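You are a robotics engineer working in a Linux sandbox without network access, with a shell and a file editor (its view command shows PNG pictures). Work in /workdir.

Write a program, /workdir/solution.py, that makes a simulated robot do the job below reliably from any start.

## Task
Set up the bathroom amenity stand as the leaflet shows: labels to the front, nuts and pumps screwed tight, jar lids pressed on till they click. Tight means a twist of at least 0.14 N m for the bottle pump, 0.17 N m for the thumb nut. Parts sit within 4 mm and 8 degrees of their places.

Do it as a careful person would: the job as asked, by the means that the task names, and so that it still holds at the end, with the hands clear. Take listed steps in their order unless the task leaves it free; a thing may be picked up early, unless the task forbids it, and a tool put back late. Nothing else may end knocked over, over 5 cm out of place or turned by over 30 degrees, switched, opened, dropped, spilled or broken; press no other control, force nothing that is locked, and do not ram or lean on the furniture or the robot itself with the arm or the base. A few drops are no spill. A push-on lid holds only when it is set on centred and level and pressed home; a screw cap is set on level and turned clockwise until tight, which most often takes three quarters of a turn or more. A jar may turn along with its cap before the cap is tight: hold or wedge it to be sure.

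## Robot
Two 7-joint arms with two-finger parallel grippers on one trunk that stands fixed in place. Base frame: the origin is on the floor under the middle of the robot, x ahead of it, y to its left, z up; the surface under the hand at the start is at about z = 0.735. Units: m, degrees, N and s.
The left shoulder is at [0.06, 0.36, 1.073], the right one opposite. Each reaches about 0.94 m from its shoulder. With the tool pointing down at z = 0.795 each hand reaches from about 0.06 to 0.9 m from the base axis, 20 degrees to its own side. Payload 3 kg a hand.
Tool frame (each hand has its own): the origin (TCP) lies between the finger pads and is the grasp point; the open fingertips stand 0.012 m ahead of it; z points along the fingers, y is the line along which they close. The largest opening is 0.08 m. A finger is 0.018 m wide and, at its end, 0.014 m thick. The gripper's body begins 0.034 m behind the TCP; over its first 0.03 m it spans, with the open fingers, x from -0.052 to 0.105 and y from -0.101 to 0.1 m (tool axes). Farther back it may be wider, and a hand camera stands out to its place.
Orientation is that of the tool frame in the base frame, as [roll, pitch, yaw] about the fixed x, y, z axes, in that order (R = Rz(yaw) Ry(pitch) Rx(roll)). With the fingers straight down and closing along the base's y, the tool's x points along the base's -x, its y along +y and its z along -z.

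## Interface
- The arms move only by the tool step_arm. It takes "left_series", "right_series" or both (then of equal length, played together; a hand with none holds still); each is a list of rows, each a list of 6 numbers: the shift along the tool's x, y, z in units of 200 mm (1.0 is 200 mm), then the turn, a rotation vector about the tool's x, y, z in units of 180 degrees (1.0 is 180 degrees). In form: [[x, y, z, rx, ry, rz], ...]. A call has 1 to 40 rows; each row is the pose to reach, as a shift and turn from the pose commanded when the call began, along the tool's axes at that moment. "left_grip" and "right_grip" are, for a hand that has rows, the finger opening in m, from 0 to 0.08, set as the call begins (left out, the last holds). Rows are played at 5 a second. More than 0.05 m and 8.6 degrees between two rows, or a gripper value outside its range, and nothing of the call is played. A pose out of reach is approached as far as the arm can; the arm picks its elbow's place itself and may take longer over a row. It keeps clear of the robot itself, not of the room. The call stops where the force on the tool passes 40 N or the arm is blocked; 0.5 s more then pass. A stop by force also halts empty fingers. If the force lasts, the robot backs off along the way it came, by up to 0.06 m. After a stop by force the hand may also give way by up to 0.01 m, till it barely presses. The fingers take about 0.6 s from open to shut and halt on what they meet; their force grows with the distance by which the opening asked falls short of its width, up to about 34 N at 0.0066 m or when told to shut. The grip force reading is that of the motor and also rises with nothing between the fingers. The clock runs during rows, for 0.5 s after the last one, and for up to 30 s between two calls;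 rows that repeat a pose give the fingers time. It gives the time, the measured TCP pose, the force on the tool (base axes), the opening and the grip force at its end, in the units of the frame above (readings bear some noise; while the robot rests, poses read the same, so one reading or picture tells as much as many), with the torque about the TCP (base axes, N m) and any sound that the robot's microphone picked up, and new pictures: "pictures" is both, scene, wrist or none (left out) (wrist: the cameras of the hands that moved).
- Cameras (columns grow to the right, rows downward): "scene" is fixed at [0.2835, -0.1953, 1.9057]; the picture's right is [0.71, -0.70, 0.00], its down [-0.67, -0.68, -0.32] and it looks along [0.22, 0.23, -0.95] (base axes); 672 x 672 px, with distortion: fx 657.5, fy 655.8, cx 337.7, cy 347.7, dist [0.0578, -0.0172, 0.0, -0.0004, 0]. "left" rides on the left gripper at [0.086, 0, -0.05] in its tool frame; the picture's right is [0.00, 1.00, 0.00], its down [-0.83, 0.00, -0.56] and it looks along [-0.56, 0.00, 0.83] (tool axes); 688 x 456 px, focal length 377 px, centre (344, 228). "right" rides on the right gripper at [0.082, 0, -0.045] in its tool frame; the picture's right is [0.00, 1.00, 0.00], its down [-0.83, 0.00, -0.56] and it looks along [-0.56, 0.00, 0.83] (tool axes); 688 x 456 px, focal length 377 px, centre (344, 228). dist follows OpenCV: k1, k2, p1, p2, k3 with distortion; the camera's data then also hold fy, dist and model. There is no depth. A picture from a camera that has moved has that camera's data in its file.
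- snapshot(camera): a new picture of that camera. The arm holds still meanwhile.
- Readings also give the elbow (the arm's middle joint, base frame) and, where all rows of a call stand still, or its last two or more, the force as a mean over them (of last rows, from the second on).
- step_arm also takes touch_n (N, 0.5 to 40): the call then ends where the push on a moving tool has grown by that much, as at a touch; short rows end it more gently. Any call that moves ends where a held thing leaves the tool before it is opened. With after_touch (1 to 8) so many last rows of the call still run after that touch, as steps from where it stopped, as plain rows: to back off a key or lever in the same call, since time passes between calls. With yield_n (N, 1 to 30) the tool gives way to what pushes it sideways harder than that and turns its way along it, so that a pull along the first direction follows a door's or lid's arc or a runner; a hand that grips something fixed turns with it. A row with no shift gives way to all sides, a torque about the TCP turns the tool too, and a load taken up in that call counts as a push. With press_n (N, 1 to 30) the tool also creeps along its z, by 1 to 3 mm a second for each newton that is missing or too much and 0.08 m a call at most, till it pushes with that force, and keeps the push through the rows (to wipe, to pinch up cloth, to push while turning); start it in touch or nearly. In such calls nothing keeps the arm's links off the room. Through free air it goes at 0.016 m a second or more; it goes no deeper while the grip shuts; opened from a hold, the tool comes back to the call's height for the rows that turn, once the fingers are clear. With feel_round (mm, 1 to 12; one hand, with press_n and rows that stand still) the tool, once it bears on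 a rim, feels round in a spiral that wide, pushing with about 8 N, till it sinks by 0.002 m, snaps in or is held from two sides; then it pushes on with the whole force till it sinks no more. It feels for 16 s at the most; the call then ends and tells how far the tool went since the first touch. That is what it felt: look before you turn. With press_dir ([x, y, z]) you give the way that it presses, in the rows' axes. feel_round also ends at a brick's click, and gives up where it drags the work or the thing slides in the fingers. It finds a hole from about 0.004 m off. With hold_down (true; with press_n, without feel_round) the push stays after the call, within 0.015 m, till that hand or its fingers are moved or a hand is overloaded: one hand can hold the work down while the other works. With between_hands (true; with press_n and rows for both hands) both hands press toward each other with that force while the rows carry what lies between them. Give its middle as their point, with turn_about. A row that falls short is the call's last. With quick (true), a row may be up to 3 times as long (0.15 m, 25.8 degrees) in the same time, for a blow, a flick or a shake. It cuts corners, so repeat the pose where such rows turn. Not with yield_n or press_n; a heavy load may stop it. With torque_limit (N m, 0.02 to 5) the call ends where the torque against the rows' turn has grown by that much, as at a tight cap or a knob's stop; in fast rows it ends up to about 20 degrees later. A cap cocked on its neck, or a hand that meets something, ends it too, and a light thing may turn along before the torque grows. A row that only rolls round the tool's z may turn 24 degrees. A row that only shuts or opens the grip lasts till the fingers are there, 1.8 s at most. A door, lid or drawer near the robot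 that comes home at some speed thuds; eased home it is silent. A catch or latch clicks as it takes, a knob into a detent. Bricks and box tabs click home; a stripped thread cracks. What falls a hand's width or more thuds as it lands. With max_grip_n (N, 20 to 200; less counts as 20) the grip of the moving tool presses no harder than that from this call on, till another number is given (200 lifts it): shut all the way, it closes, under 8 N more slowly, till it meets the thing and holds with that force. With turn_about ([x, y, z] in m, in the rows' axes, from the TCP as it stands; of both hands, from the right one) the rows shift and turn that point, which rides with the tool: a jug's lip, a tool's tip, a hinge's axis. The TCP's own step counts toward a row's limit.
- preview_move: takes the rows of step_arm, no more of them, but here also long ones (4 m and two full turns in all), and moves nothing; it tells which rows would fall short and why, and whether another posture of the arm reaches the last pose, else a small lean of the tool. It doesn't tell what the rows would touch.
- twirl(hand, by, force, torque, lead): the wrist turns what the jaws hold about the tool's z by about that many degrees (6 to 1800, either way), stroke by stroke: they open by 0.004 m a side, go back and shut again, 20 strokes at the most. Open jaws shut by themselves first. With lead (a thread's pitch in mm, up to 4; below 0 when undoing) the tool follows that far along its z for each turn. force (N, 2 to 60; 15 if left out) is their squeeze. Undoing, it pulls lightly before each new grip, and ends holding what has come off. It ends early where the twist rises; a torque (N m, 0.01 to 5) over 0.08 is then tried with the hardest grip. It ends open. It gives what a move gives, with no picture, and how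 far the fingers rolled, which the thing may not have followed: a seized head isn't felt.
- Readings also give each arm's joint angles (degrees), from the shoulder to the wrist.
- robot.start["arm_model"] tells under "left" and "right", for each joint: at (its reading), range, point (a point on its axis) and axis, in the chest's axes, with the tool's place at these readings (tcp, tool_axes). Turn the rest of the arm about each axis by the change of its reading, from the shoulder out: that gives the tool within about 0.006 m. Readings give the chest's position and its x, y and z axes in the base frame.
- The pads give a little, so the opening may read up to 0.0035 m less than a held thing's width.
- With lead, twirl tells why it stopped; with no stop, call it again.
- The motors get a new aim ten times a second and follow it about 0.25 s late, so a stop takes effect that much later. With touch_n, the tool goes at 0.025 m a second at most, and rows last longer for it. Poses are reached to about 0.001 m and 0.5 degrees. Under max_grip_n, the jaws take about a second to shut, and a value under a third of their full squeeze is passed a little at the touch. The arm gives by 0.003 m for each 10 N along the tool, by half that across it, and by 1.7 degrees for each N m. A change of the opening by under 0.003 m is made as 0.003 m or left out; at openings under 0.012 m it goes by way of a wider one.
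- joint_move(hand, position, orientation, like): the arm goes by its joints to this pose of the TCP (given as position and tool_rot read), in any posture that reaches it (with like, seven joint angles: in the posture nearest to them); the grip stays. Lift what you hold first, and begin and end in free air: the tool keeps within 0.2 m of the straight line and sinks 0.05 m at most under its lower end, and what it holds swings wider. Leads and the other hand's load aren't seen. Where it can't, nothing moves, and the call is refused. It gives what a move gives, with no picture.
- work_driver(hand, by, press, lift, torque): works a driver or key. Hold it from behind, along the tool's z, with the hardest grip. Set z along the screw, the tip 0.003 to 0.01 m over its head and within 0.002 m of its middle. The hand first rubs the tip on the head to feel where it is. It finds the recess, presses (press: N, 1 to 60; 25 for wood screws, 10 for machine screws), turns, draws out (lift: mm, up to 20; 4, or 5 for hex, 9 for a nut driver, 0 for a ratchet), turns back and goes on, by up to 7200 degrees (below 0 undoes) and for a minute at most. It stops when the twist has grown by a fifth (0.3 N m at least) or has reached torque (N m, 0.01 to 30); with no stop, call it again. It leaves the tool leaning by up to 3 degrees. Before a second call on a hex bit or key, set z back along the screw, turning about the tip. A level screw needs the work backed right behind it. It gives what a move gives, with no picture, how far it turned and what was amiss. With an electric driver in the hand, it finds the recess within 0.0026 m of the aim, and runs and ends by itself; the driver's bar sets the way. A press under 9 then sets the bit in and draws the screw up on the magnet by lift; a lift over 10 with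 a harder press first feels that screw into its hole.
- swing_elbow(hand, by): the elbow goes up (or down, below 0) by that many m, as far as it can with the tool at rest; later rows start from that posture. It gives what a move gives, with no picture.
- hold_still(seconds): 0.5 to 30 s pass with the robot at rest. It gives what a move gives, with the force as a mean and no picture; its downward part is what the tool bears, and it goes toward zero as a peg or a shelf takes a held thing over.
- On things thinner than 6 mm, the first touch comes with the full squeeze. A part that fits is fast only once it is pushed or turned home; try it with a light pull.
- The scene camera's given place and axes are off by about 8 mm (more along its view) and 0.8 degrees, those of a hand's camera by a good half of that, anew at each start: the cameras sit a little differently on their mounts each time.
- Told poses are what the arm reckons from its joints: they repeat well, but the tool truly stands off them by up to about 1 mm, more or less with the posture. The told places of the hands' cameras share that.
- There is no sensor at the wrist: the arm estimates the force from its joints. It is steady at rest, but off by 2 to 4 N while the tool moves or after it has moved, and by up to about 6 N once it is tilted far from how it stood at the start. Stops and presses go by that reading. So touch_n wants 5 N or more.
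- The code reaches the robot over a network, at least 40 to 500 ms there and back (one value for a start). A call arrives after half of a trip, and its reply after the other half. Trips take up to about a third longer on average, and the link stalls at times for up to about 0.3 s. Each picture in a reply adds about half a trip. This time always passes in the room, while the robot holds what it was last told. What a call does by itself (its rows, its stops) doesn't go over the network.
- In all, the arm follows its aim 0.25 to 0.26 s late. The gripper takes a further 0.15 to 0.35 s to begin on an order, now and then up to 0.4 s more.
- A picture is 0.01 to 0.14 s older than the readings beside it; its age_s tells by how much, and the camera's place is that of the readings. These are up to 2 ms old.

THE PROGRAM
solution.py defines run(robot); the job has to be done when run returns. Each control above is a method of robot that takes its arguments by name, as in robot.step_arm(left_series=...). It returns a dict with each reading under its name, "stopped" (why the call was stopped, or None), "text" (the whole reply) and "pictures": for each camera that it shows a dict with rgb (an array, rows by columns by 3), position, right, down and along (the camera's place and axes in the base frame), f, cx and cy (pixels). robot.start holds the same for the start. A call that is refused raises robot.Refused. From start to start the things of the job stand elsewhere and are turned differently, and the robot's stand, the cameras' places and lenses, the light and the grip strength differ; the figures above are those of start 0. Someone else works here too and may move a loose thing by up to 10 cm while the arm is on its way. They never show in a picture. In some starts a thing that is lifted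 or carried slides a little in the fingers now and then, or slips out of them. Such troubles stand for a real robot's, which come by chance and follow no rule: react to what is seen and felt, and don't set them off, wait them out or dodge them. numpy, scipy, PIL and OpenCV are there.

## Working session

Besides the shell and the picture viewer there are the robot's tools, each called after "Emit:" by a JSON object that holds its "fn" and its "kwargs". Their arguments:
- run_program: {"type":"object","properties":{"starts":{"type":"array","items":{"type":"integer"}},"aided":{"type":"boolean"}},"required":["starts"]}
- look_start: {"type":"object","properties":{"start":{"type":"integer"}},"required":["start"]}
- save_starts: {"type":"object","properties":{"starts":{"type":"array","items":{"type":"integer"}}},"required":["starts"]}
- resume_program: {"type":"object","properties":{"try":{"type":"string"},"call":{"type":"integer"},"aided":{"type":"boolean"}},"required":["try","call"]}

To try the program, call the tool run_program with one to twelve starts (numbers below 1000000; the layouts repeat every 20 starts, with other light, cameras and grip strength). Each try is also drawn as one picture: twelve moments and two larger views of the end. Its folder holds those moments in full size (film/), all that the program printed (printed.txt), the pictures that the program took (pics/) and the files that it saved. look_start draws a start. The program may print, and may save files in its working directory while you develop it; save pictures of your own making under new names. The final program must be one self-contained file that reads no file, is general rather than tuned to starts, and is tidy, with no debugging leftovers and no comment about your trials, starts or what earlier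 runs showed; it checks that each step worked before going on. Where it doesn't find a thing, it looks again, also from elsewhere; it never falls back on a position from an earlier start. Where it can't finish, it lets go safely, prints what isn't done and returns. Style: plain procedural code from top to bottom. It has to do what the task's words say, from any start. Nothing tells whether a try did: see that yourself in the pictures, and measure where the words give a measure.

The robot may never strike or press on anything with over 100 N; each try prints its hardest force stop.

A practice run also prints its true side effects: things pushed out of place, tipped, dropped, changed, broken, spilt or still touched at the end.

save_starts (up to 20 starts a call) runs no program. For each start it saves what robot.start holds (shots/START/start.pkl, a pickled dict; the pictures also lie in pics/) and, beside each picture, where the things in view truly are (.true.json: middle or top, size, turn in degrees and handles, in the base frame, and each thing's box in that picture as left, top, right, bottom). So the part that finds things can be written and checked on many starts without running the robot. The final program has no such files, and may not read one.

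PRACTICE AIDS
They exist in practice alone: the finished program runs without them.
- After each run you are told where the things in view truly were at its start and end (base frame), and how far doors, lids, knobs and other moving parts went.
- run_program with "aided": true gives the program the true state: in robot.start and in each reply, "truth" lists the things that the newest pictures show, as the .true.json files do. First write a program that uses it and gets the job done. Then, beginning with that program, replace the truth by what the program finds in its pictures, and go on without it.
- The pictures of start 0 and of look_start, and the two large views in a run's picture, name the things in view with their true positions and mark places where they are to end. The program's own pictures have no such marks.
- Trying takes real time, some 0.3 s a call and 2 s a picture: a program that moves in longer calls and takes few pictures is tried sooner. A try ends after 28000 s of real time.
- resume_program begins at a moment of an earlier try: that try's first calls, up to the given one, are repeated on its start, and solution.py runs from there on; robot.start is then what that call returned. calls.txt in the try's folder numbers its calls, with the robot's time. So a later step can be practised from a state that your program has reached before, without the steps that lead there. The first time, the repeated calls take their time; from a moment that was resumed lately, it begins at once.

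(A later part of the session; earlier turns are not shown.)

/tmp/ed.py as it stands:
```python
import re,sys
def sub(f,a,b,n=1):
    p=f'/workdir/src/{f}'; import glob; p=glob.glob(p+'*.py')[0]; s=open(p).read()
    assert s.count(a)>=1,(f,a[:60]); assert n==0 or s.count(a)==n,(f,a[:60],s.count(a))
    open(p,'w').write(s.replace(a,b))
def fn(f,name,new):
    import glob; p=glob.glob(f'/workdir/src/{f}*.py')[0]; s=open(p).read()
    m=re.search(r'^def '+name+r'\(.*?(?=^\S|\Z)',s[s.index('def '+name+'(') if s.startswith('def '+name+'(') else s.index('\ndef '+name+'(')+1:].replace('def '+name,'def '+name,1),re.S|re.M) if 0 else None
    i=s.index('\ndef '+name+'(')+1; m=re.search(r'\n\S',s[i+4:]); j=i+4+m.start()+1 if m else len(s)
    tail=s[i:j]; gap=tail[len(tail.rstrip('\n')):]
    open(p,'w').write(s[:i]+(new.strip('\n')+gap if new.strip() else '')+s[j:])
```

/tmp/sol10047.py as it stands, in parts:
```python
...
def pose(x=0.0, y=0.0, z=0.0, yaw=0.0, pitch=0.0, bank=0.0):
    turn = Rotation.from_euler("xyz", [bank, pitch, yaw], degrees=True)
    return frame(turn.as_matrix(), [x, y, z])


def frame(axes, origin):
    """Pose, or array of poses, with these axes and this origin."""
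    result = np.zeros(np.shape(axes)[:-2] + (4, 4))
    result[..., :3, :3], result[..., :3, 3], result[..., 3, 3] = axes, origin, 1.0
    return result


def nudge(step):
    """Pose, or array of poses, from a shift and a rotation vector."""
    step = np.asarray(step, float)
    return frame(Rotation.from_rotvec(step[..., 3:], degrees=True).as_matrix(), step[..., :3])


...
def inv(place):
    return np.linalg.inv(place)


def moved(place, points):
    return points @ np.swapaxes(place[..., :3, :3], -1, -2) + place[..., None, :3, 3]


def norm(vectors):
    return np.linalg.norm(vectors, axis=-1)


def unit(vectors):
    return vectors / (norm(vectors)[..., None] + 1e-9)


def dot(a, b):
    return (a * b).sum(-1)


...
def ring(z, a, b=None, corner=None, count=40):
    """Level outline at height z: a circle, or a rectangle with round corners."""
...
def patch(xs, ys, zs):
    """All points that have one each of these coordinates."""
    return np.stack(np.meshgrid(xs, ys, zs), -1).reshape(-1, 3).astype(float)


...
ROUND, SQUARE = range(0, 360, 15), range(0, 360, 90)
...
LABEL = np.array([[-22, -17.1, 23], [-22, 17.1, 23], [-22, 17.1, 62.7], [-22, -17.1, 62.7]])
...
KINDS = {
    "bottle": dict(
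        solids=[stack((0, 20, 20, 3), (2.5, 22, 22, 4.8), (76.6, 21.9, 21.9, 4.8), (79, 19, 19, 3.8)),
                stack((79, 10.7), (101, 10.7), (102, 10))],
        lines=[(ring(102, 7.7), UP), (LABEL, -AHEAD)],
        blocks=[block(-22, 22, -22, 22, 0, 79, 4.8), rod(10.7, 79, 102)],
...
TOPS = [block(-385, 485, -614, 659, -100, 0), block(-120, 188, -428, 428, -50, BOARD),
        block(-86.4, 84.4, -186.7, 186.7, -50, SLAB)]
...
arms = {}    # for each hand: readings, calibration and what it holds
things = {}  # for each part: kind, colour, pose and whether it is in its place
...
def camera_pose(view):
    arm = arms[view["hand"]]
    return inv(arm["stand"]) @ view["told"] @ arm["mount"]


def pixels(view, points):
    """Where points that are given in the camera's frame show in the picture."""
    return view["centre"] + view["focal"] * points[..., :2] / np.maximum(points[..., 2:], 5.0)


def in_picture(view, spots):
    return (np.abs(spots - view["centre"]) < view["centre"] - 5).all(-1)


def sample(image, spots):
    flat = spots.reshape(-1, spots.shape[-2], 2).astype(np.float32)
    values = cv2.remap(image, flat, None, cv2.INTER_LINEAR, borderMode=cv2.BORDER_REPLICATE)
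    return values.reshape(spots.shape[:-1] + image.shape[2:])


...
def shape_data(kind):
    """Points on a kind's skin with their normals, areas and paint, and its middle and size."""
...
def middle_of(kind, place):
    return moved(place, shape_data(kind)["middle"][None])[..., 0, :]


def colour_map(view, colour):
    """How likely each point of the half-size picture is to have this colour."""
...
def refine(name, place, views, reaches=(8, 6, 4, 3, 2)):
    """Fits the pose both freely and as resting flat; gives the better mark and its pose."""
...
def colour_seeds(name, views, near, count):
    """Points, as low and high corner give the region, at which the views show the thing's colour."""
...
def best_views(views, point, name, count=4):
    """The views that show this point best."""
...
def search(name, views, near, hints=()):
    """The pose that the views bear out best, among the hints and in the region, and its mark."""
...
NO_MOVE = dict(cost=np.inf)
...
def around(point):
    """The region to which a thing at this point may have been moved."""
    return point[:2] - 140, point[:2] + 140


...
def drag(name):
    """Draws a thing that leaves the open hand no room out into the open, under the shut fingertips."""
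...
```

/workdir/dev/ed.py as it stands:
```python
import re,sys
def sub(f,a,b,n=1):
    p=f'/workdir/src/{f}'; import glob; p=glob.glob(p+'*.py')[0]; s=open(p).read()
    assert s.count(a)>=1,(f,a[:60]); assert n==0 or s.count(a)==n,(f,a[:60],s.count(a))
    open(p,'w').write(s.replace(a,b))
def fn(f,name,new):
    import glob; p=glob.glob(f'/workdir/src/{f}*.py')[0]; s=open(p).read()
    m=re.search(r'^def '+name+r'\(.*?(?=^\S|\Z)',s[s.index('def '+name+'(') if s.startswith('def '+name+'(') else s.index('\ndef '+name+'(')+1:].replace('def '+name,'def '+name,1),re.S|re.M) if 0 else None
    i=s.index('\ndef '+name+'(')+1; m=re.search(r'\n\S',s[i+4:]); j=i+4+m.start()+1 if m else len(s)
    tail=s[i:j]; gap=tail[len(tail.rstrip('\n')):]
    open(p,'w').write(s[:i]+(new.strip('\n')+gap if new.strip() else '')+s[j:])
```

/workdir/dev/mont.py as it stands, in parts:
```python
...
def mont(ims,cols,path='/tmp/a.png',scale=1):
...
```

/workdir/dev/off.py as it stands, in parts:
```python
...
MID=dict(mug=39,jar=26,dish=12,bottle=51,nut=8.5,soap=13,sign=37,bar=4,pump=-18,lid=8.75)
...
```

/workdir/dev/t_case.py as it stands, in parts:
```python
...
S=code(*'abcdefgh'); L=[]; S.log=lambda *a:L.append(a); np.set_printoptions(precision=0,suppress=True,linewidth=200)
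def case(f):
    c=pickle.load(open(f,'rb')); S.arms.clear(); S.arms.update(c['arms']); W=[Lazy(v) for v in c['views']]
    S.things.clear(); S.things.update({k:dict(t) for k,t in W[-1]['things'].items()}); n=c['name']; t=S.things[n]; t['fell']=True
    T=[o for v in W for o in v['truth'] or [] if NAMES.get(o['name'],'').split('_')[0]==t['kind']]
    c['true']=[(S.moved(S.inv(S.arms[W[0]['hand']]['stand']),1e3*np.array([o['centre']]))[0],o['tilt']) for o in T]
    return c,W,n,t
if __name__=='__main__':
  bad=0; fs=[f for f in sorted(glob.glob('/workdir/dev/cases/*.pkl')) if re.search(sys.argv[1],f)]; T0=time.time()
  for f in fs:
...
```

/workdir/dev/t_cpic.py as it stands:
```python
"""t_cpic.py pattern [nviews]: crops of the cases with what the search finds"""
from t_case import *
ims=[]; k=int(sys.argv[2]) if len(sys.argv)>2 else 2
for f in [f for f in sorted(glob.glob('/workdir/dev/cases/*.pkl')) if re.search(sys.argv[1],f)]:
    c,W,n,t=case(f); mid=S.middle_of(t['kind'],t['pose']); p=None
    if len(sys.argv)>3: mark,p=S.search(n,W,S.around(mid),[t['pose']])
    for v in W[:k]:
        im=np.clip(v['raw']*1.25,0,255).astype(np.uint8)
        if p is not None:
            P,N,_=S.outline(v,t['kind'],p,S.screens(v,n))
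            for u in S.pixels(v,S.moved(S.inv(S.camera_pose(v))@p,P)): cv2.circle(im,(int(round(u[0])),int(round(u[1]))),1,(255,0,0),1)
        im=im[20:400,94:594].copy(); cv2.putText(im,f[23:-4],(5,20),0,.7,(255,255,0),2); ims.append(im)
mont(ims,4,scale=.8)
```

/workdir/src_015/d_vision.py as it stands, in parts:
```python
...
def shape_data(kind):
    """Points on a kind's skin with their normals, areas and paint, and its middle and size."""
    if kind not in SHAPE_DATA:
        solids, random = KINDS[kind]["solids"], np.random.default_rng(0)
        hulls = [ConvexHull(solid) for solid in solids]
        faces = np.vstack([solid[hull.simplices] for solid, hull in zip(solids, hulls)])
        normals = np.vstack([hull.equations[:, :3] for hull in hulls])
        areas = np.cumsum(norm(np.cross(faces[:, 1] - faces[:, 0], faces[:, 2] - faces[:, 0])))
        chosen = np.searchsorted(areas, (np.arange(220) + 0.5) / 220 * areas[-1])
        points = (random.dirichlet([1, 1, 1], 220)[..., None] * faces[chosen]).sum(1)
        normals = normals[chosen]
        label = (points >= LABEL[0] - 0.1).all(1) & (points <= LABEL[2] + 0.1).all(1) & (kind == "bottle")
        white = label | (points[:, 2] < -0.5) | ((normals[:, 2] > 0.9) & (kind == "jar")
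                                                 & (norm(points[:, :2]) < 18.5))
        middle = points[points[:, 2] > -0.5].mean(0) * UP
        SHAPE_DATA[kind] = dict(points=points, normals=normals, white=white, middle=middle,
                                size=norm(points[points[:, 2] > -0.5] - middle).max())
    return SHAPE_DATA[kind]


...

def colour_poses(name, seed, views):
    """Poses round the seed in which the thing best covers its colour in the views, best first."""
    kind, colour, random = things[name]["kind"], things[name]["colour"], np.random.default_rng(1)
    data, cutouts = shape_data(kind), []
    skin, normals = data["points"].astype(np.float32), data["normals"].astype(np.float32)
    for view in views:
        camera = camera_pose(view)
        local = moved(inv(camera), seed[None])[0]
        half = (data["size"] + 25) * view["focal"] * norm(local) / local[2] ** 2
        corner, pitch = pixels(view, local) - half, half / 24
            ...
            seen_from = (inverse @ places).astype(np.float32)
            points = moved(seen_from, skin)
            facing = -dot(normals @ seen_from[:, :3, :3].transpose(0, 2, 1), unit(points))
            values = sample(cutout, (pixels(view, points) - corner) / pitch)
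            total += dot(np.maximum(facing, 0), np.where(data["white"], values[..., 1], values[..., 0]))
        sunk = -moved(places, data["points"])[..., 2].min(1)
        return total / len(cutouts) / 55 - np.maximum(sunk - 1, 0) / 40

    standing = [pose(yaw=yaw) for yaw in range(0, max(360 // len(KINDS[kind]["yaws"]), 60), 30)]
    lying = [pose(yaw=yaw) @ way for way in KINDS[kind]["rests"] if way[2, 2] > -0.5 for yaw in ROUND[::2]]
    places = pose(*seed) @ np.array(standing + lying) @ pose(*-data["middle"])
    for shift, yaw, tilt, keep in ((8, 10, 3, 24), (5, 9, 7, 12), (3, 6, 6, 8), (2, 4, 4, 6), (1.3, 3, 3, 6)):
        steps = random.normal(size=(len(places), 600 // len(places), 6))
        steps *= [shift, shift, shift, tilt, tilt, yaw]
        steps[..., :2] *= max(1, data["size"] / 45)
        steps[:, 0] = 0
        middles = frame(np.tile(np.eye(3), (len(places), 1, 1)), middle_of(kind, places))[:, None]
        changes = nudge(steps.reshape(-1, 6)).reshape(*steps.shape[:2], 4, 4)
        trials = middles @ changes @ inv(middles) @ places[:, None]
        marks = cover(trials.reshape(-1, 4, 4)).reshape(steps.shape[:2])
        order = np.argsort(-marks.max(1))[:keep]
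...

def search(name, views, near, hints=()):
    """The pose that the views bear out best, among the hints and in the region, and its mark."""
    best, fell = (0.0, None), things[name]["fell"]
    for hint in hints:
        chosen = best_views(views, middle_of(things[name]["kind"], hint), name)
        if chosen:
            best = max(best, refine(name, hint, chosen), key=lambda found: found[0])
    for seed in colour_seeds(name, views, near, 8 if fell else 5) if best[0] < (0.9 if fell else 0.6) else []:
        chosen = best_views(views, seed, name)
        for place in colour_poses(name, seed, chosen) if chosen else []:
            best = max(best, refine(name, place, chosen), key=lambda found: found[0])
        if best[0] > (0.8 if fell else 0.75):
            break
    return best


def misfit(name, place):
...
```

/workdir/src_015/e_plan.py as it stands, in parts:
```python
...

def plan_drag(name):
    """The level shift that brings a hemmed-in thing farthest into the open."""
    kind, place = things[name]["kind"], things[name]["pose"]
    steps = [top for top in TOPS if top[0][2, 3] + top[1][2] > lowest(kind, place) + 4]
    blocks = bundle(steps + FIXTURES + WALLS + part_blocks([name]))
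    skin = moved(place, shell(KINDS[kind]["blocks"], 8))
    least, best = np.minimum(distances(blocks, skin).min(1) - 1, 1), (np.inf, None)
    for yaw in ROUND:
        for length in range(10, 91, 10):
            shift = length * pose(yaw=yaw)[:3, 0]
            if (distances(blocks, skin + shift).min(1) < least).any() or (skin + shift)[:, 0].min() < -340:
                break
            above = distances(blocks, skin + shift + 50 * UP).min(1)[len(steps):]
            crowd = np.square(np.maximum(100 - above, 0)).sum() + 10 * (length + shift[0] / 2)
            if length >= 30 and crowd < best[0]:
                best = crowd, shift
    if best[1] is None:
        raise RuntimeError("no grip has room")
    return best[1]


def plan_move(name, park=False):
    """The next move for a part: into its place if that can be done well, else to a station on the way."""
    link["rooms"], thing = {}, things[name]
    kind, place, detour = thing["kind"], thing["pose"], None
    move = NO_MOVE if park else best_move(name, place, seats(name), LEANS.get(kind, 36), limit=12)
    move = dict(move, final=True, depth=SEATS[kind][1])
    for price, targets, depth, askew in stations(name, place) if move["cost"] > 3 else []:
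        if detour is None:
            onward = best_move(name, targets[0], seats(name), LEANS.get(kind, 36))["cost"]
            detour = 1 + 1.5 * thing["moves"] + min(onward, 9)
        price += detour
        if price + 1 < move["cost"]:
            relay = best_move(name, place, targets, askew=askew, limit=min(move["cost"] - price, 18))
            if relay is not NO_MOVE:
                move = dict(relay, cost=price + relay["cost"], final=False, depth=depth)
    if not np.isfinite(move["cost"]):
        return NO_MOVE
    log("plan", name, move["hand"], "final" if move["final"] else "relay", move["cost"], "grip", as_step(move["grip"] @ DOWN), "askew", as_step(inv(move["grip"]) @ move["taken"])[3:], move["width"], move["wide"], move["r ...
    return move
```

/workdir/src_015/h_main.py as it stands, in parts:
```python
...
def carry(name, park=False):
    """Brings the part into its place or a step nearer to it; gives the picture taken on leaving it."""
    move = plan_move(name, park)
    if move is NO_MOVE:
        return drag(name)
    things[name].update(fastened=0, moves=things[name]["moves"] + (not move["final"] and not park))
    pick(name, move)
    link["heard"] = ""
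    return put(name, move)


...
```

```bash
cd /workdir/dev; cat > /tmp/e1.py <<'EOF'
import sys; sys.path.insert(0,'/workdir/dev')
from ed import *
fn('e','plan_drag','')
fn('g','drag','')
sub('e','''    if not np.isfinite(move["cost"]):
        return NO_MOVE
''','''    if not np.isfinite(move["cost"]):
        raise RuntimeError("no grip has room")
''')
sub('h','''    if move is NO_MOVE:
        return drag(name)
''','')
sub('d','''        label = (points >= LABEL[0] - 0.1).all(1) & (points <= LABEL[2] + 0.1).all(1) & (kind == "bottle")
        white = label | (points[:, 2] < -0.5) | ((normals[:, 2] > 0.9) & (kind == "jar")
                                                 & (norm(points[:, :2]) < 18.5))
''','''        inner, upward = norm(points[:, :2]) < 18.5, normals[:, 2] > 0.9
        white = dict(bottle=(points >= LABEL[0] - 0.1).all(1) & (points <= LABEL[2] + 0.1).all(1),
                     jar=inner & upward, lid=inner & ~upward).get(kind, points[:, 2] < -0.5)
''')
sub('d','''    standing = [pose(yaw=yaw) for yaw in range(0, max(360 // len(KINDS[kind]["yaws"]), 60), 30)]
    lying = [pose(yaw=yaw) @ way for way in KINDS[kind]["rests"] if way[2, 2] > -0.5 for yaw in ROUND[::2]]
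    places = pose(*seed) @ np.array(standing + lying) @ pose(*-data["middle"])
''','''    ways = [pose(yaw=yaw) for yaw in range(0, max(360 // len(KINDS[kind]["yaws"]), 60), 30)]
    ways += [pose(yaw=yaw) @ way for way in KINDS[kind]["rests"] if way[2, 2] > -0.5 for yaw in ROUND[::2]]
    if anyhow:
        ways = frame(Rotation.from_quat(random.normal(size=(500, 4))).as_matrix(), 0)
    places = pose(*seed) @ np.array(ways) @ pose(*-data["middle"])
''')
sub('d','def colour_poses(name, seed, views):\n    """Poses round the seed in which the thing best covers its colour in the views, best first."""',
'''def colour_poses(name, seed, views, anyhow):
    """Poses round the seed, resting flat or tilted anyhow, in which the thing best covers its colour."""''')
sub('d','steps = random.normal(size=(len(places), 600 // len(places), 6))','steps = random.normal(size=(len(places), max(600 // len(places), 12), 6))')
fn('d','search','''def search(name, views, near, hints=()):
    """The pose that the views bear out best, among the hints and in the region, and its mark."""
    best, fell = (0.0, None), things[name]["fell"]
    for hint in hints:
        chosen = best_views(views, middle_of(things[name]["kind"], hint), name)
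        if chosen:
            best = max(best, refine(name, hint, chosen), key=lambda found: found[0])
    seeds = colour_seeds(name, views, near, 8 if fell else 5) if best[0] < (0.9 if fell else 0.6) else []
    for seed, anyhow in itertools.product(seeds, (False, True) if fell else (False,)):
        chosen = best_views(views, seed, name)
        for place in colour_poses(name, seed, chosen, anyhow) if chosen else []:
            best = max(best, refine(name, place, chosen), key=lambda found: found[0])
        if best[0] > (0.8 if fell else 0.75):
            break
    return best
''')
EOF
python3 /tmp/e1.py; export OMP_NUM_THREADS=1; time python3 t_case.py '168_151|168_303|172_143|169_079|171_083|171_169|171_275|168_211|169_251|164_129|160_117|164_192|169_215|179_402' v
```

```text
!! 015_160_117_nut old 0.846 new 0.82 True [ 4. -4. 41.] tilt 12 err 12 truetilt 89 1.3s
   015_164_129_nut old 0.741 new 0.92 True [ 33. 221.  26.] tilt 180 err 1 truetilt 180 2.4s
!! 015_164_192_pump old 0.542 new 0.43 None [33. 13. 91.] tilt 9 err 13 truetilt 14 20.2s
!! 015_168_151_pump old 0.234 new 0.28 None [19. 63. 92.] tilt 44 err 50 truetilt 7 16.5s
   015_168_211_sign old 0.438 new 1.02 True [  37. -281.    9.] tilt 39 err 2 truetilt 40 2.5s
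!! 015_168_303_lid old 0.174 new 0.42 None [ 58. -79. 134.] tilt 44 err -1 truetilt 0 3.9s
!! 015_169_079_bar old 0.361 new 0.35 None [-71. 123.   9.] tilt 0 err 39 truetilt 30 18.1s
!! 015_169_215_pump old 0.444 new 0.61 False [25. 67. 43.] tilt 149 err 33 truetilt 14 16.7s
   015_169_251_sign old 0.458 new 0.82 True [  58. -280.   34.] tilt 90 err 1 truetilt 90 2.4s
!! 015_171_083_bar old 0.38 new 0.38 None [-80. 166.   9.] tilt 0 err 33 truetilt 48 17.8s
!! 015_171_169_pump old 0.456 new 0.42 None [ 21. 170.  24.] tilt 90 err 122 truetilt 95 15.3s
!! 015_171_275_pump old 0.558 new 0.73 False [ 79. 135.  28.] tilt 99 err 28 truetilt 100 15.4s
   015_172_143_lid old 0.416 new 0.75 True [ -61. -131.   42.] tilt 154 err -1 truetilt 0 11.0s
!! 015_179_402_lid old 0.874 new 0.93 True [-44. -54.  36.] tilt 36 err 68 truetilt 0 1.5s
10 bad of 14 145s
real	2m26.594s
user	2m23.811s
sys	0m3.704s
```

```bash
cd /workdir/dev; export OMP_NUM_THREADS=1; python3 t_cpic.py '168_151|168_303|169_079|171_083|171_169|171_275|164_192|169_215' 2
```

```text
(no output)
```

View /tmp/a.png

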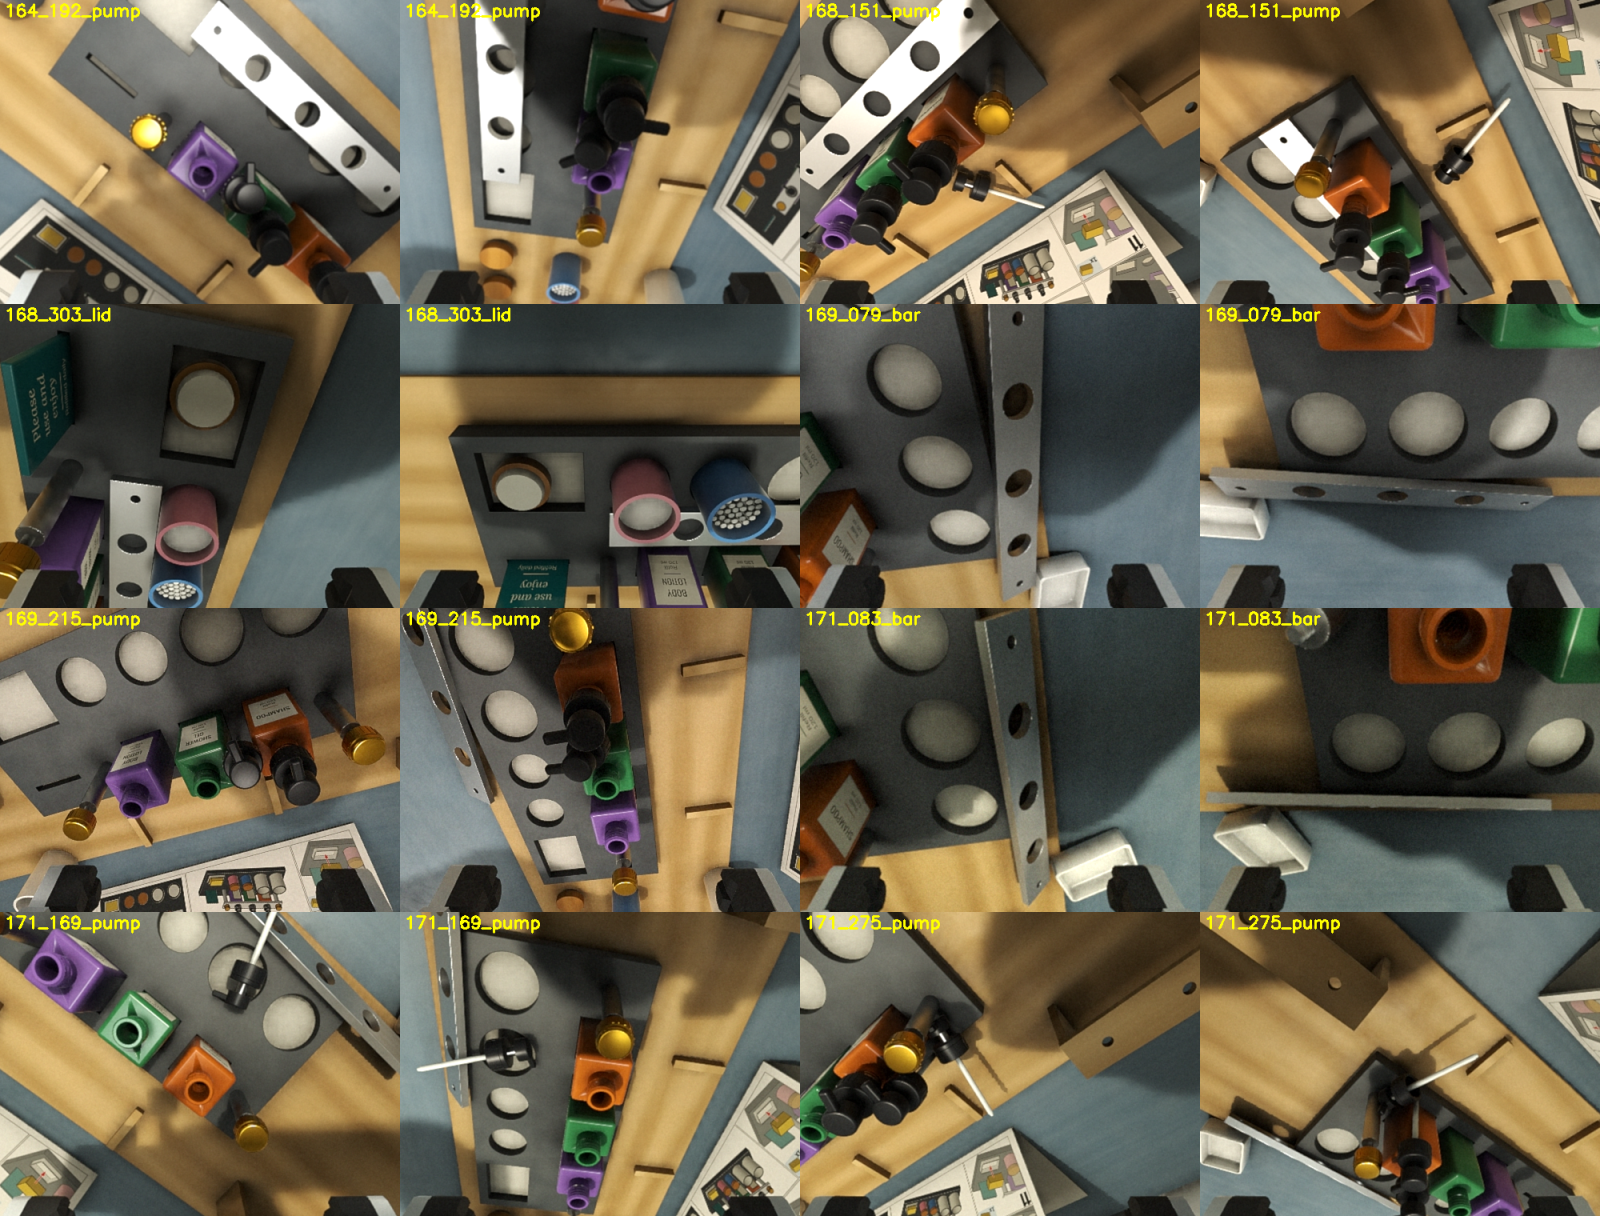

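```bash
cd /workdir/dev; export OMP_NUM_THREADS=1; cat > t_seed.py <<'EOF'
from t_case import *
for f in [f for f in sorted(glob.glob('/workdir/dev/cases/*.pkl')) if re.search(sys.argv[1],f)]:
    c,W,n,t=case(f); mid=S.middle_of(t['kind'],t['pose'])
    print(f[19:-4],'aim',mid,'true',{(tuple(x.round()),tl) for x,tl in c['true']} and [(x.round(),tl) for x,tl in c['true'][:4]])
    print('    ',[s for s in np.array(S.colour_seeds(n,W,S.around(mid),16)).round().astype(int).tolist()])
EOF
python3 t_seed.py '168_151|168_303|169_079|171_083|171_169|171_275|164_192|169_215'; cat off.py | grep -n MID
```

```text
015_164_192_pump aim [ 45. -23. 100.] true [(array([ 40., 112.,  98.]), 0), (array([49., 42., 97.]), 0), (array([40., 11., 81.]), 14), (array([ 40., 112.,  98.]), 0)]
     [[38, 26, 128], [59, 40, 138], [38, 12, 98], [10, 54, 118], [-11, 26, 38], [59, 110, 138], [31, 5, 68], [-4, 33, 68], [66, -65, 28], [10, 61, 88], [73, 5, 28], [-32, 40, 28], [73, -65, 58], [17, 26, 88], [80, -30, 28], [10, 12, 48]]
015_168_151_pump aim [ 94. 118. 100.] true [(array([ 40., 106., 100.]), 7), (array([50., 41., 97.]), 0), (array([156.,  65.,  22.]), 91), (array([ 40., 106., 100.]), 7)]
     [[38, 111, 138], [45, 55, 138], [38, 153, 28], [38, 181, 8], [38, 76, 88], [38, 153, 58], [66, 181, 8], [31, 90, 118], [17, 181, 118], [115, 41, 8], [45, 55, 108], [122, 62, 28], [-46, 209, 38], [52, 195, 28], [59, 34, 128], [17, 188, 28]]
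015_168_303_lid aim [-51. -80.  18.] true set()
     [[75, -52, 108], [47, -94, 138], [68, -143, 98], [61, -80, 128], [54, 11, 128], [33, 11, 138]]
015_169_079_bar aim [-89.  98.  13.] true [(array([-102.,  103.,   24.]), 30), (array([-102.,  103.,   24.]), 30), (array([-102.,  103.,   24.]), 30)]
     [[-117, 231, 28], [-96, 203, 38], [-61, 147, 28], [-33, -42, 28], [-82, 175, 8], [-47, 77, 28], [-82, 224, 8], [9, 0, 108], [-89, 133, 8], [23, 35, 128], [-47, 7, 28], [9, -21, 78], [9, 91, 108], [-96, 154, 38], [-26, 140, 38], [44, 140, 118]]
015_169_215_pump aim [ 45.  42. 100.] true [(array([ 39., 107.,  98.]), 0), (array([39., 72., 81.]), 14), (array([139., 261.,  72.]), 0), (array([ 39., 107.,  98.]), 0)]
     [[38, 77, 118], [52, 98, 138], [10, 77, 78], [17, 77, 48], [38, 77, 88], [38, 70, 28], [17, 147, 98], [10, 84, 108], [66, 77, 28], [38, 154, 58], [80, 105, 18], [38, 168, 28], [10, 49, 48], [-60, 112, 28], [45, 70, 58], [24, 105, 128]]
015_171_083_bar aim [-76. 125.  13.] true [(array([-96., 140.,  26.]), 48), (array([-96., 140.,  26.]), 48), (array([-96., 140.,  26.]), 48)]
     [[-146, 258, 18], [-118, 237, 38], [-97, 251, 8], [-27, -15, 38], [22, 41, 128], [-153, 223, 38], [-48, 13, 28], [-62, 146, 28], [50, 146, 108], [-181, 237, 18], [-90, 216, 28], [-83, 174, 18], [8, 41, 78], [-62, 111, 38], [-62, 76, 28], [-83, 34, 8]]
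015_171_169_pump aim [ 45. 107. 100.] true [(array([-71.,  71.,  42.]), 95), (array([139., 322.,  72.]), 0), (array([139., 260.,  72.]), 0), (array([-71.,  71.,  42.]), 95)]
     [[52, 156, 28], [52, 156, 58], [157, 233, 138], [31, 177, 28], [66, 128, 28], [66, 135, 68], [52, 184, 8], [80, 107, 18], [38, 170, 98], [150, 240, 108], [10, 184, 8], [80, 51, 28], [31, 177, 58], [80, 149, 88], [-46, 86, 28], [94, 135, 108]]
015_171_275_pump aim [116. 180. 100.] true [(array([ 42., 108.,  98.]), 0), (array([ 69., 125.,  83.]), 10), (array([109., 140.,  54.]), 100), (array([ 42., 108.,  98.]), 0)]
     [[67, 152, 38], [46, 124, 138], [67, 152, 68], [39, 145, 88], [81, 159, 8], [60, 138, 118], [46, 138, 28], [81, 131, 18], [46, 138, 58], [88, 166, 48], [88, 138, 48], [67, 173, 88], [39, 180, 8], [39, 166, 38], [67, 180, 58], [53, 117, 98]]
19:MID=dict(mug=39,jar=26,dish=12,bottle=51,nut=8.5,soap=13,sign=37,bar=4,pump=-18,lid=8.75)
```

```bash
cd /workdir/src; sed -n 1,125p c_camera.py
```

```text
# ---------------------------------------------------------------- cameras


def take_view(hand):
    """The picture of the last reply, with what is needed to measure in it."""
    picture = link["reply"]["pictures"][hand]
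    axes = Rotation.from_matrix(np.c_[picture["right"], picture["down"], picture["along"]]).as_matrix()
    view = dict(hand=hand, told=frame(axes, 1000 * np.array(picture["position"])),
                tool=told_pose(hand), width=opening(hand), focal=picture["f"],
                centre=np.array([picture["cx"], picture["cy"]]) - 0.5)
    view["load"] = (arms[hand]["holds"], arms[hand]["grip"])
    view["rgb"] = cv2.GaussianBlur(np.asarray(picture["rgb"], np.float32), (0, 0), 0.7)
    log_view(view, picture)  # DEV
    return view


def camera_pose(view):
    arm = arms[view["hand"]]
    return inv(arm["stand"]) @ view["told"] @ arm["mount"]


def pixels(view, points):
    """Where points that are given in the camera's frame show in the picture."""
    return view["centre"] + view["focal"] * points[..., :2] / np.maximum(points[..., 2:], 5.0)


def in_picture(view, spots):
    return (np.abs(spots - view["centre"]) < view["centre"] - 5).all(-1)


def sample(image, spots):
    flat = spots.reshape(-1, spots.shape[-2], 2).astype(np.float32)
    values = cv2.remap(image, flat, None, cv2.INTER_LINEAR, borderMode=cv2.BORDER_REPLICATE)
    return values.reshape(spots.shape[:-1] + image.shape[2:])


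def profiles(image, spots, normals, reach):
    """The colours across an edge, half a pixel apart, and their offsets from each spot."""
    offsets = np.arange(-reach - 1, reach + 1.01, 0.5)
    line = spots[:, None] + offsets[:, None] * normals[:, None]
    along = (normals[:, ::-1] * [1, -1])[:, None]
    return offsets[1:-1], sum(sample(image, line + k * along) for k in (-1, 0, 1)) / 3


def slopes(profile):
    return profile[:, 2:] - profile[:, :-2]


def peaks(offsets, response):
    """Offset and height of the highest point of each row."""
    top, rows = np.clip(response.argmax(1), 1, len(offsets) - 2), np.arange(len(response))
    before, height, after = (response[rows, top + k] for k in (-1, 0, 1))
    fine = 0.5 * (before - after) / np.minimum(before - 2 * height + after, -1e-9)
    return offsets[top] + 0.5 * np.clip(fine, -1, 1), height


def hidden(points, eye, blocks):
    """Tells for each point whether a block stands between it and the eye."""
    inverse, half, corner = blocks
    size = (half - 0.15 * corner[:, None] * [1, 1, 0])[:, None]
    start = moved(inverse, points + 2.5 * unit(eye - points))
    way = moved(inverse, eye[None]) - start
    way[np.abs(way) < 1e-9] = 1e-9
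    low, high = (-size - start) / way, (size - start) / way
    enter, leave = np.minimum(low, high).max(-1), np.maximum(low, high).min(-1)
    return (np.maximum(enter, 0) < np.minimum(leave, 1)).any(0)


def screens(view, name=None):
    """What can hide the named thing in the view, as a bundle that begins with the tops."""
    tool, half = inv(arms[view["hand"]]["stand"]) @ view["tool"], view["width"] / 2
    blocks = [block(-depth, depth, side * (half - 0.5), side * (half + thick), z0, z1, place=tool)
              for side in (1, -1) for depth, thick, z0, z1 in ((10, 15, -10, 13.5), (14, 27, -40, -10))]
    held, grip = view["load"]
    if held not in (None, name):
        blocks += blocks_of(held, tool @ inv(grip))
    return bundle(TOPS + FIXTURES + WALLS[:1] + blocks + part_blocks([name, held]))


def above_tops(blocks):
    return [part[len(TOPS):] for part in blocks]


def viewpoints(target, distance):
    """Tool poses from which the hand's camera looks at the target."""
    turns = np.array([pose(yaw=yaw, pitch=lean) @ DOWN
                      for yaw in range(0, 360, 20) for lean in (0, 20, -18, -34)])
    return shifted(turns, target - turns[:, :3, :3] @ (LENS + distance * LENS_AXIS))


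def look(hand, target, distance, earlier=(), name=None, toward=np.zeros(3)):
    """Takes a picture of the target, or the named thing there, from another side than before.

    toward is a way in which the camera should face.
    """
    tools = np.vstack([viewpoints(target, distance), viewpoints(target, distance + 70)])
    eyes, here = moved(tools, LENS[None])[:, 0], tool_pose(hand)
    cost = 0.5 * strain(hand, tools) + np.repeat([0, 0.8], len(tools) // 2) \
        + np.abs(posture(hand, tools)["roll"] - roll_of(hand)) / 200 + norm(tools[:, :3, 3] - here[:3, 3]) / 500
    cost -= 8 * unit(target - eyes) @ toward
    for view in earlier:
        apart = angle(eyes - target, camera_pose(view)[:3, 3] - target)
        cost += 4 * np.maximum(1 - apart / 55, 0) ** 2
    blocks, body = obstacles(hand, more=[block(-400, 500, -700, 700, -100, 115)]), hand_points(80)
    if name:
        screen = bundle(FIXTURES + WALLS[:1] + part_blocks([name]))
        probes = target + np.mgrid[-1:2, -1:2, 0:2].reshape(3, -1).T * [15, 15, 10]
        cost += [4 * hidden(probes, eye, screen).mean() for eye in eyes]
    for index in np.argsort(cost):
        if np.isfinite(cost[index]) and gaps(hand, tools[index], body, blocks).min() > 15 \
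                and route(hand, tools[index], 80):
            travel(hand, tools[index], 80, picture=True)
            return take_view(hand)
    raise RuntimeError(f"the {hand} hand can't look there")


# ---------------------------------------------------------------- finding the stand


def spot_stand(view):
    """Rough pose of the stand in the base frame, from the pattern of its light pockets."""
    grey = np.log(cv2.GaussianBlur(view["rgb"].mean(2), (0, 0), 1.5) + 10)
    probes = np.array([[(x + i * (a + 5), y + j * (b + 5), SLAB)
                        for i, j in ((0, 0), (1, 0), (-1, 0), (0, 1), (0, -1))]
                       for x, y, a, b, _ in POCKETS]).reshape(-1, 3)
```

```bash
cd /workdir/dev; export OMP_NUM_THREADS=1; cat > /tmp/new.py <<'EOF'
def edge_map(view):
    """The edges of the half-size picture as vectors with doubled angles, about 1 long where clear."""
    small = cv2.resize(view["rgb"], None, fx=0.5, fy=0.5, interpolation=cv2.INTER_AREA)
    down, right = np.gradient(12 * np.sqrt(small * arms[view["hand"]]["gain"] + 2), axis=(0, 1))
    doubled = ((down - 1j * right) ** 2).sum(2) / (dot(down, down) + dot(right, right) + 30)
    return np.dstack([doubled.real, doubled.imag]).astype(np.float32)


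def edge_poses(name, near, views):
    """Poses in the region in which a long thing's strokes best follow edges in the views, best first."""
    kind, random, count = things[name]["kind"], np.random.default_rng(3), 200000
    strokes, core = STROKES[kind].astype(np.float32), shape_data(kind)["points"][::7].astype(np.float32)
    maps = [(view, inv(camera_pose(view)), edge_map(view), colour_map(view, things[name]["colour"])) for view in views]

    def follows(places, blur):
        total = np.zeros(len(places))
        for view, inverse, edges, own in maps:
            edges = cv2.GaussianBlur(edges, (0, 0), blur) * np.float32(blur + 0.5)
            for part in np.array_split(np.arange(len(places)), len(places) // 20000 + 1):
                seen_from = (inverse @ places[part]).astype(np.float32)
                spots, ahead = (pixels(view, moved(seen_from, ends)) for ends in strokes)
                way = unit(ahead - spots)
                found = sample(edges, spots / 2)
                value = found[..., 0] * (way[..., 0] ** 2 - way[..., 1] ** 2) + found[..., 1] * 2 * way[..., 0] * way[..., 1]
                total[part] += (np.minimum(value, 1) * in_picture(view, spots)).mean(1)
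                if kind == "pump":
                    spots = pixels(view, moved(seen_from, patch(0, 0, (-60, -40, -20, 4, 12, 30))))
                    values = sample(own, spots / 2) * in_picture(view, spots)
                    total[part] += values @ np.array([-1, -1, -1, 1, 1, 1]) / 4
        return total / len(maps)

    tilts = random.normal(size=(count, 2)) * ([25, 5] if kind == "bar" else [0, 30]) + [0, 80 * (kind == "pump")]
    axes = Rotation.from_euler("yxz", np.c_[tilts, random.uniform(0, 360, count)], degrees=True).as_matrix()
    places = frame(axes, np.c_[random.uniform(*near, (count, 2)), np.zeros(count)])
    skin = moved(places.astype(np.float32), core)
    tops = [(np.abs(skin[..., :2] - middle[:2, 3]) < half[:2]).all(-1) * (middle[2, 3] + half[2]) for middle, half, _ in TOPS]
    places[:, 2, 3] = (np.max(tops, 0) - skin[..., 2]).max(1)
    places = places[np.argsort(-follows(places, 4))[:1500]]
    for blur, keep in ((4, 600), (3, 300), (2.5, 150), (2, 80), (1.5, 40), (1.2, 20), (1, 12)):
        steps = random.normal(size=(len(places), 30000 // len(places), 6)) * blur * STEPS[kind]
        steps *= random.random(steps.shape[:2] + (1,))
        steps[:, 0] = 0
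        trials = places[:, None] @ nudge(steps.reshape(-1, 6)).reshape(*steps.shape[:2], 4, 4)
        marks = follows(trials.reshape(-1, 4, 4), blur).reshape(steps.shape[:2])
        order = np.argsort(-marks.max(1))[:keep]
        places = trials[order, marks.argmax(1)[order]]
    print(marks.max(1)[order].round(2)*100)
    return places
def _st(lines):
    P=np.vstack([(l[1:]+l[:-1])/2 for l in lines]); T=np.vstack([unit(l[1:]-l[:-1]) for l in lines]); return np.array([P,P+T])
STROKES=dict(bar=_st([patch(x,np.linspace(-130,130,8),8) for x in(-19,19)]+[patch((-19,0,19),y,8) for y in(-130,130)]+[ring(8,13.3,count=8)[np.arange(9)%8]+[0,y,0] for y in(-65,0,65)]),
   pump=_st([patch(0,0,np.linspace(-73,-3,11))]))
STEPS=dict(bar=np.array([1.2,3,1.2,.7,2.5,.7]),pump=np.array([1.5,1.5,2,2,2,0]))
EOF
cat > t_edge.py <<'EOF'
from t_case import *
exec(open('/tmp/new.py').read(),S.__dict__)
for f in [f for f in sorted(glob.glob('/workdir/dev/cases/*.pkl')) if re.search(sys.argv[1],f)]:
    c,W,n,t=case(f); mid=S.middle_of(t['kind'],t['pose']); t0=time.time()
    P=S.edge_poses(n,S.around(mid),W); t1=time.time(); out=[]
    for p in P:
        m,q=S.refine(n,p,S.best_views(W,S.middle_of(t['kind'],p),n) or W)
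        e=lambda p:min([S.norm(S.moved(p,np.array([[0,0,MID[t['kind']]]]))[0]-x) for x,tl in c['true']],default=-1)
        out.append(f'{m:.2f}/{e(p):.0f}>{e(q):.0f}')
    print(f[19:-4],len(W),f'{t1-t0:.0f}s',*out,flush=True)
EOF
python3 t_edge.py '168_151|169_079|171_083|171_169|171_275|164_192|169_215'
```

```text
[154. 154. 154. 154. 154. 154. 154. 154. 154. 154. 153. 153.]
015_164_192_pump 3 4s 0.29/84>80 0.30/84>81 0.27/84>80 0.28/84>81 0.28/85>80 0.28/85>80 0.28/84>81 0.30/84>81 0.29/84>80 0.29/84>81 0.29/85>80 0.28/84>80
[160. 160. 160. 160. 160. 159. 159. 159. 159. 159. 159. 159.]
015_168_151_pump 3 4s 0.61/9>5 0.62/9>5 0.62/10>5 0.62/9>5 0.61/9>5 0.61/9>5 0.62/9>5 0.62/10>5 0.62/10>5 0.49/10>6 0.62/8>5 0.62/9>5
[91. 91. 91. 91. 91. 91. 90. 90. 90. 90. 90. 90.]
015_169_079_bar 3 8s 0.98/1>0 0.98/1>0 0.95/1>0 0.95/1>0 0.95/1>0 0.95/1>0 0.98/1>0 0.98/1>0 0.95/1>0 0.98/1>0 0.98/1>0 0.98/1>0
[122. 122. 122. 121. 121. 121. 121. 121. 120. 120. 120. 120.]
015_169_215_pump 3 4s 0.27/179>179 0.25/178>180 0.25/179>178 0.26/179>179 0.30/178>178 0.24/179>178 0.29/178>179 0.35/52>53 0.27/178>178 0.27/179>179 0.27/180>179 0.27/179>178
[93. 93. 93. 93. 93. 93. 93. 93. 93. 93. 93. 93.]
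015_171_083_bar 3 8s 0.95/1>1 0.91/1>1 0.95/1>1 0.95/1>1 0.95/1>1 0.95/1>1 0.95/1>1 0.91/1>1 0.95/1>1 0.95/1>1 0.91/1>1 0.95/1>1
[151. 150. 150. 150. 150. 150. 150. 148. 148. 148. 147. 143.]
015_171_169_pump 3 4s 0.28/72>72 0.29/72>71 0.24/67>66 0.25/67>66 0.27/66>65 0.27/72>71 0.29/73>71 0.28/73>72 0.27/72>70 0.28/72>72 0.27/73>75 0.28/73>74
[144. 144. 144. 144. 144. 144. 144. 144. 144. 144. 144. 143.]
015_171_275_pump 3 4s 0.51/5>3 0.52/5>3 0.57/5>3 0.52/5>3 0.52/5>3 0.52/5>3 0.54/5>3 0.47/5>2 0.53/5>3 0.53/5>3 0.53/5>3 0.53/5>3
```

```bash
cd /workdir/dev; export OMP_NUM_THREADS=1; python3 - <<'EOF'
s=open('/tmp/new.py').read()
s=s.replace('''colour_map(view, things[name]["colour"])) for view in views]''','''np.dstack([colour_map(view, c) for c in ("black", "white")])) for view in views]''')
s=s.replace('''                    spots = pixels(view, moved(seen_from, patch(0, 0, (-60, -40, -20, 4, 12, 30))))
                    values = sample(own, spots / 2) * in_picture(view, spots)
                    total[part] += values @ np.array([-1, -1, -1, 1, 1, 1]) / 4
''','''                    spots = pixels(view, moved(seen_from, patch(0, 0, (-68, -52, -36, -20, 2, 12, 22, 32))))
                    values = sample(own, spots / 2) * in_picture(view, spots)[..., None]
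                    total[part] += (values[:, :4, 1].mean(1) + 0.2) * values[:, 4:, 0].mean(1) * 2
''')
s=s.replace('''            for part in np''','''            own = cv2.GaussianBlur(own, (0, 0), blur / 2)
            for part in np''')
s=s.replace('''        order = np.argsort(-marks.max(1))[:keep]
        places = trials[order, marks.argmax(1)[order]]
    print(marks.max(1)[order].round(2)*100)
''','''        order = np.argsort(-marks.max(1))
        places = trials[order, marks.argmax(1)[order]]
        first = np.sort(np.unique(np.round(places[:, :3, 3] / 10), axis=0, return_index=True)[1])[:keep]
        places = places[first]
    print(marks.max(1)[order][first].round(2)*100)
''')
open('/tmp/new.py','w').write(s)
EOF
python3 t_edge.py '168_151|171_169|171_275|164_192|169_215'
```

```text
[195. 190. 188. 186. 184. 179. 166. 159. 158. 147. 144. 140.]
015_164_192_pump 3 4s 0.30/85>81 0.36/83>96 0.30/85>93 0.23/88>88 0.29/86>79 0.15/74>72 0.08/68>64 0.13/80>81 0.23/75>73 0.32/127>122 0.14/73>74 -0.02/78>85
[231. 190. 181. 180. 176. 174. 167. 165. 160. 159. 156. 155.]
015_168_151_pump 3 4s 0.62/8>5 0.62/7>5 0.15/77>76 0.62/6>5 0.62/11>5 0.16/90>84 0.44/23>17 0.19/108>108 0.41/17>8 0.42/10>8 0.18/112>113 0.28/18>15
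[200. 188. 181. 172. 161. 153. 144. 137. 136. 135. 134. 134.]
015_169_215_pump 3 4s 0.31/59>59 0.36/49>49 0.38/52>55 0.20/210>207 0.27/54>54 0.28/60>58 0.05/68>65 0.27/169>169 0.26/174>177 0.28/179>179 0.17/85>85 0.28/172>169
[177. 173. 158. 157. 154. 153. 153. 153. 149. 148. 148. 147.]
015_171_169_pump 3 4s 0.29/71>71 0.25/83>78 0.22/100>94 0.14/96>96 0.32/123>135 0.23/72>66 -0.27/93>104 0.25/99>103 0.19/87>91 0.23/82>79 0.23/99>94 0.53/11>6
[232. 232. 231. 220. 217. 185. 184. 183. 178. 164. 159. 158.]
015_171_275_pump 3 4s 0.64/11>9 0.59/8>5 0.73/7>5 0.72/17>13 0.60/12>10 0.31/6>9 0.48/10>12 0.71/12>25 0.43/9>8 0.32/101>97 0.41/11>14 0.06/149>151
```

```bash
cd /workdir/dev; export OMP_NUM_THREADS=1; cat > t_lid.py <<'EOF'
from t_case import *
ims=[]
for f in [f for f in sorted(glob.glob('/workdir/dev/cases/*.pkl')) if re.search(sys.argv[1],f)]:
    c,W,n,t=case(f)
    for v in W[:3]:
        im=np.clip(v['raw']*1.25,0,255).astype(np.uint8)[::2,::2]
        ch=(np.dstack([S.colour_map(v,k) for k in('tan','orange','brass')])*255).astype(np.uint8)
        ims+= [im,ch]
mont(ims,4,scale=1.1)
EOF
python3 t_lid.py '168_303|172_143'
```

```text
(no output)
```

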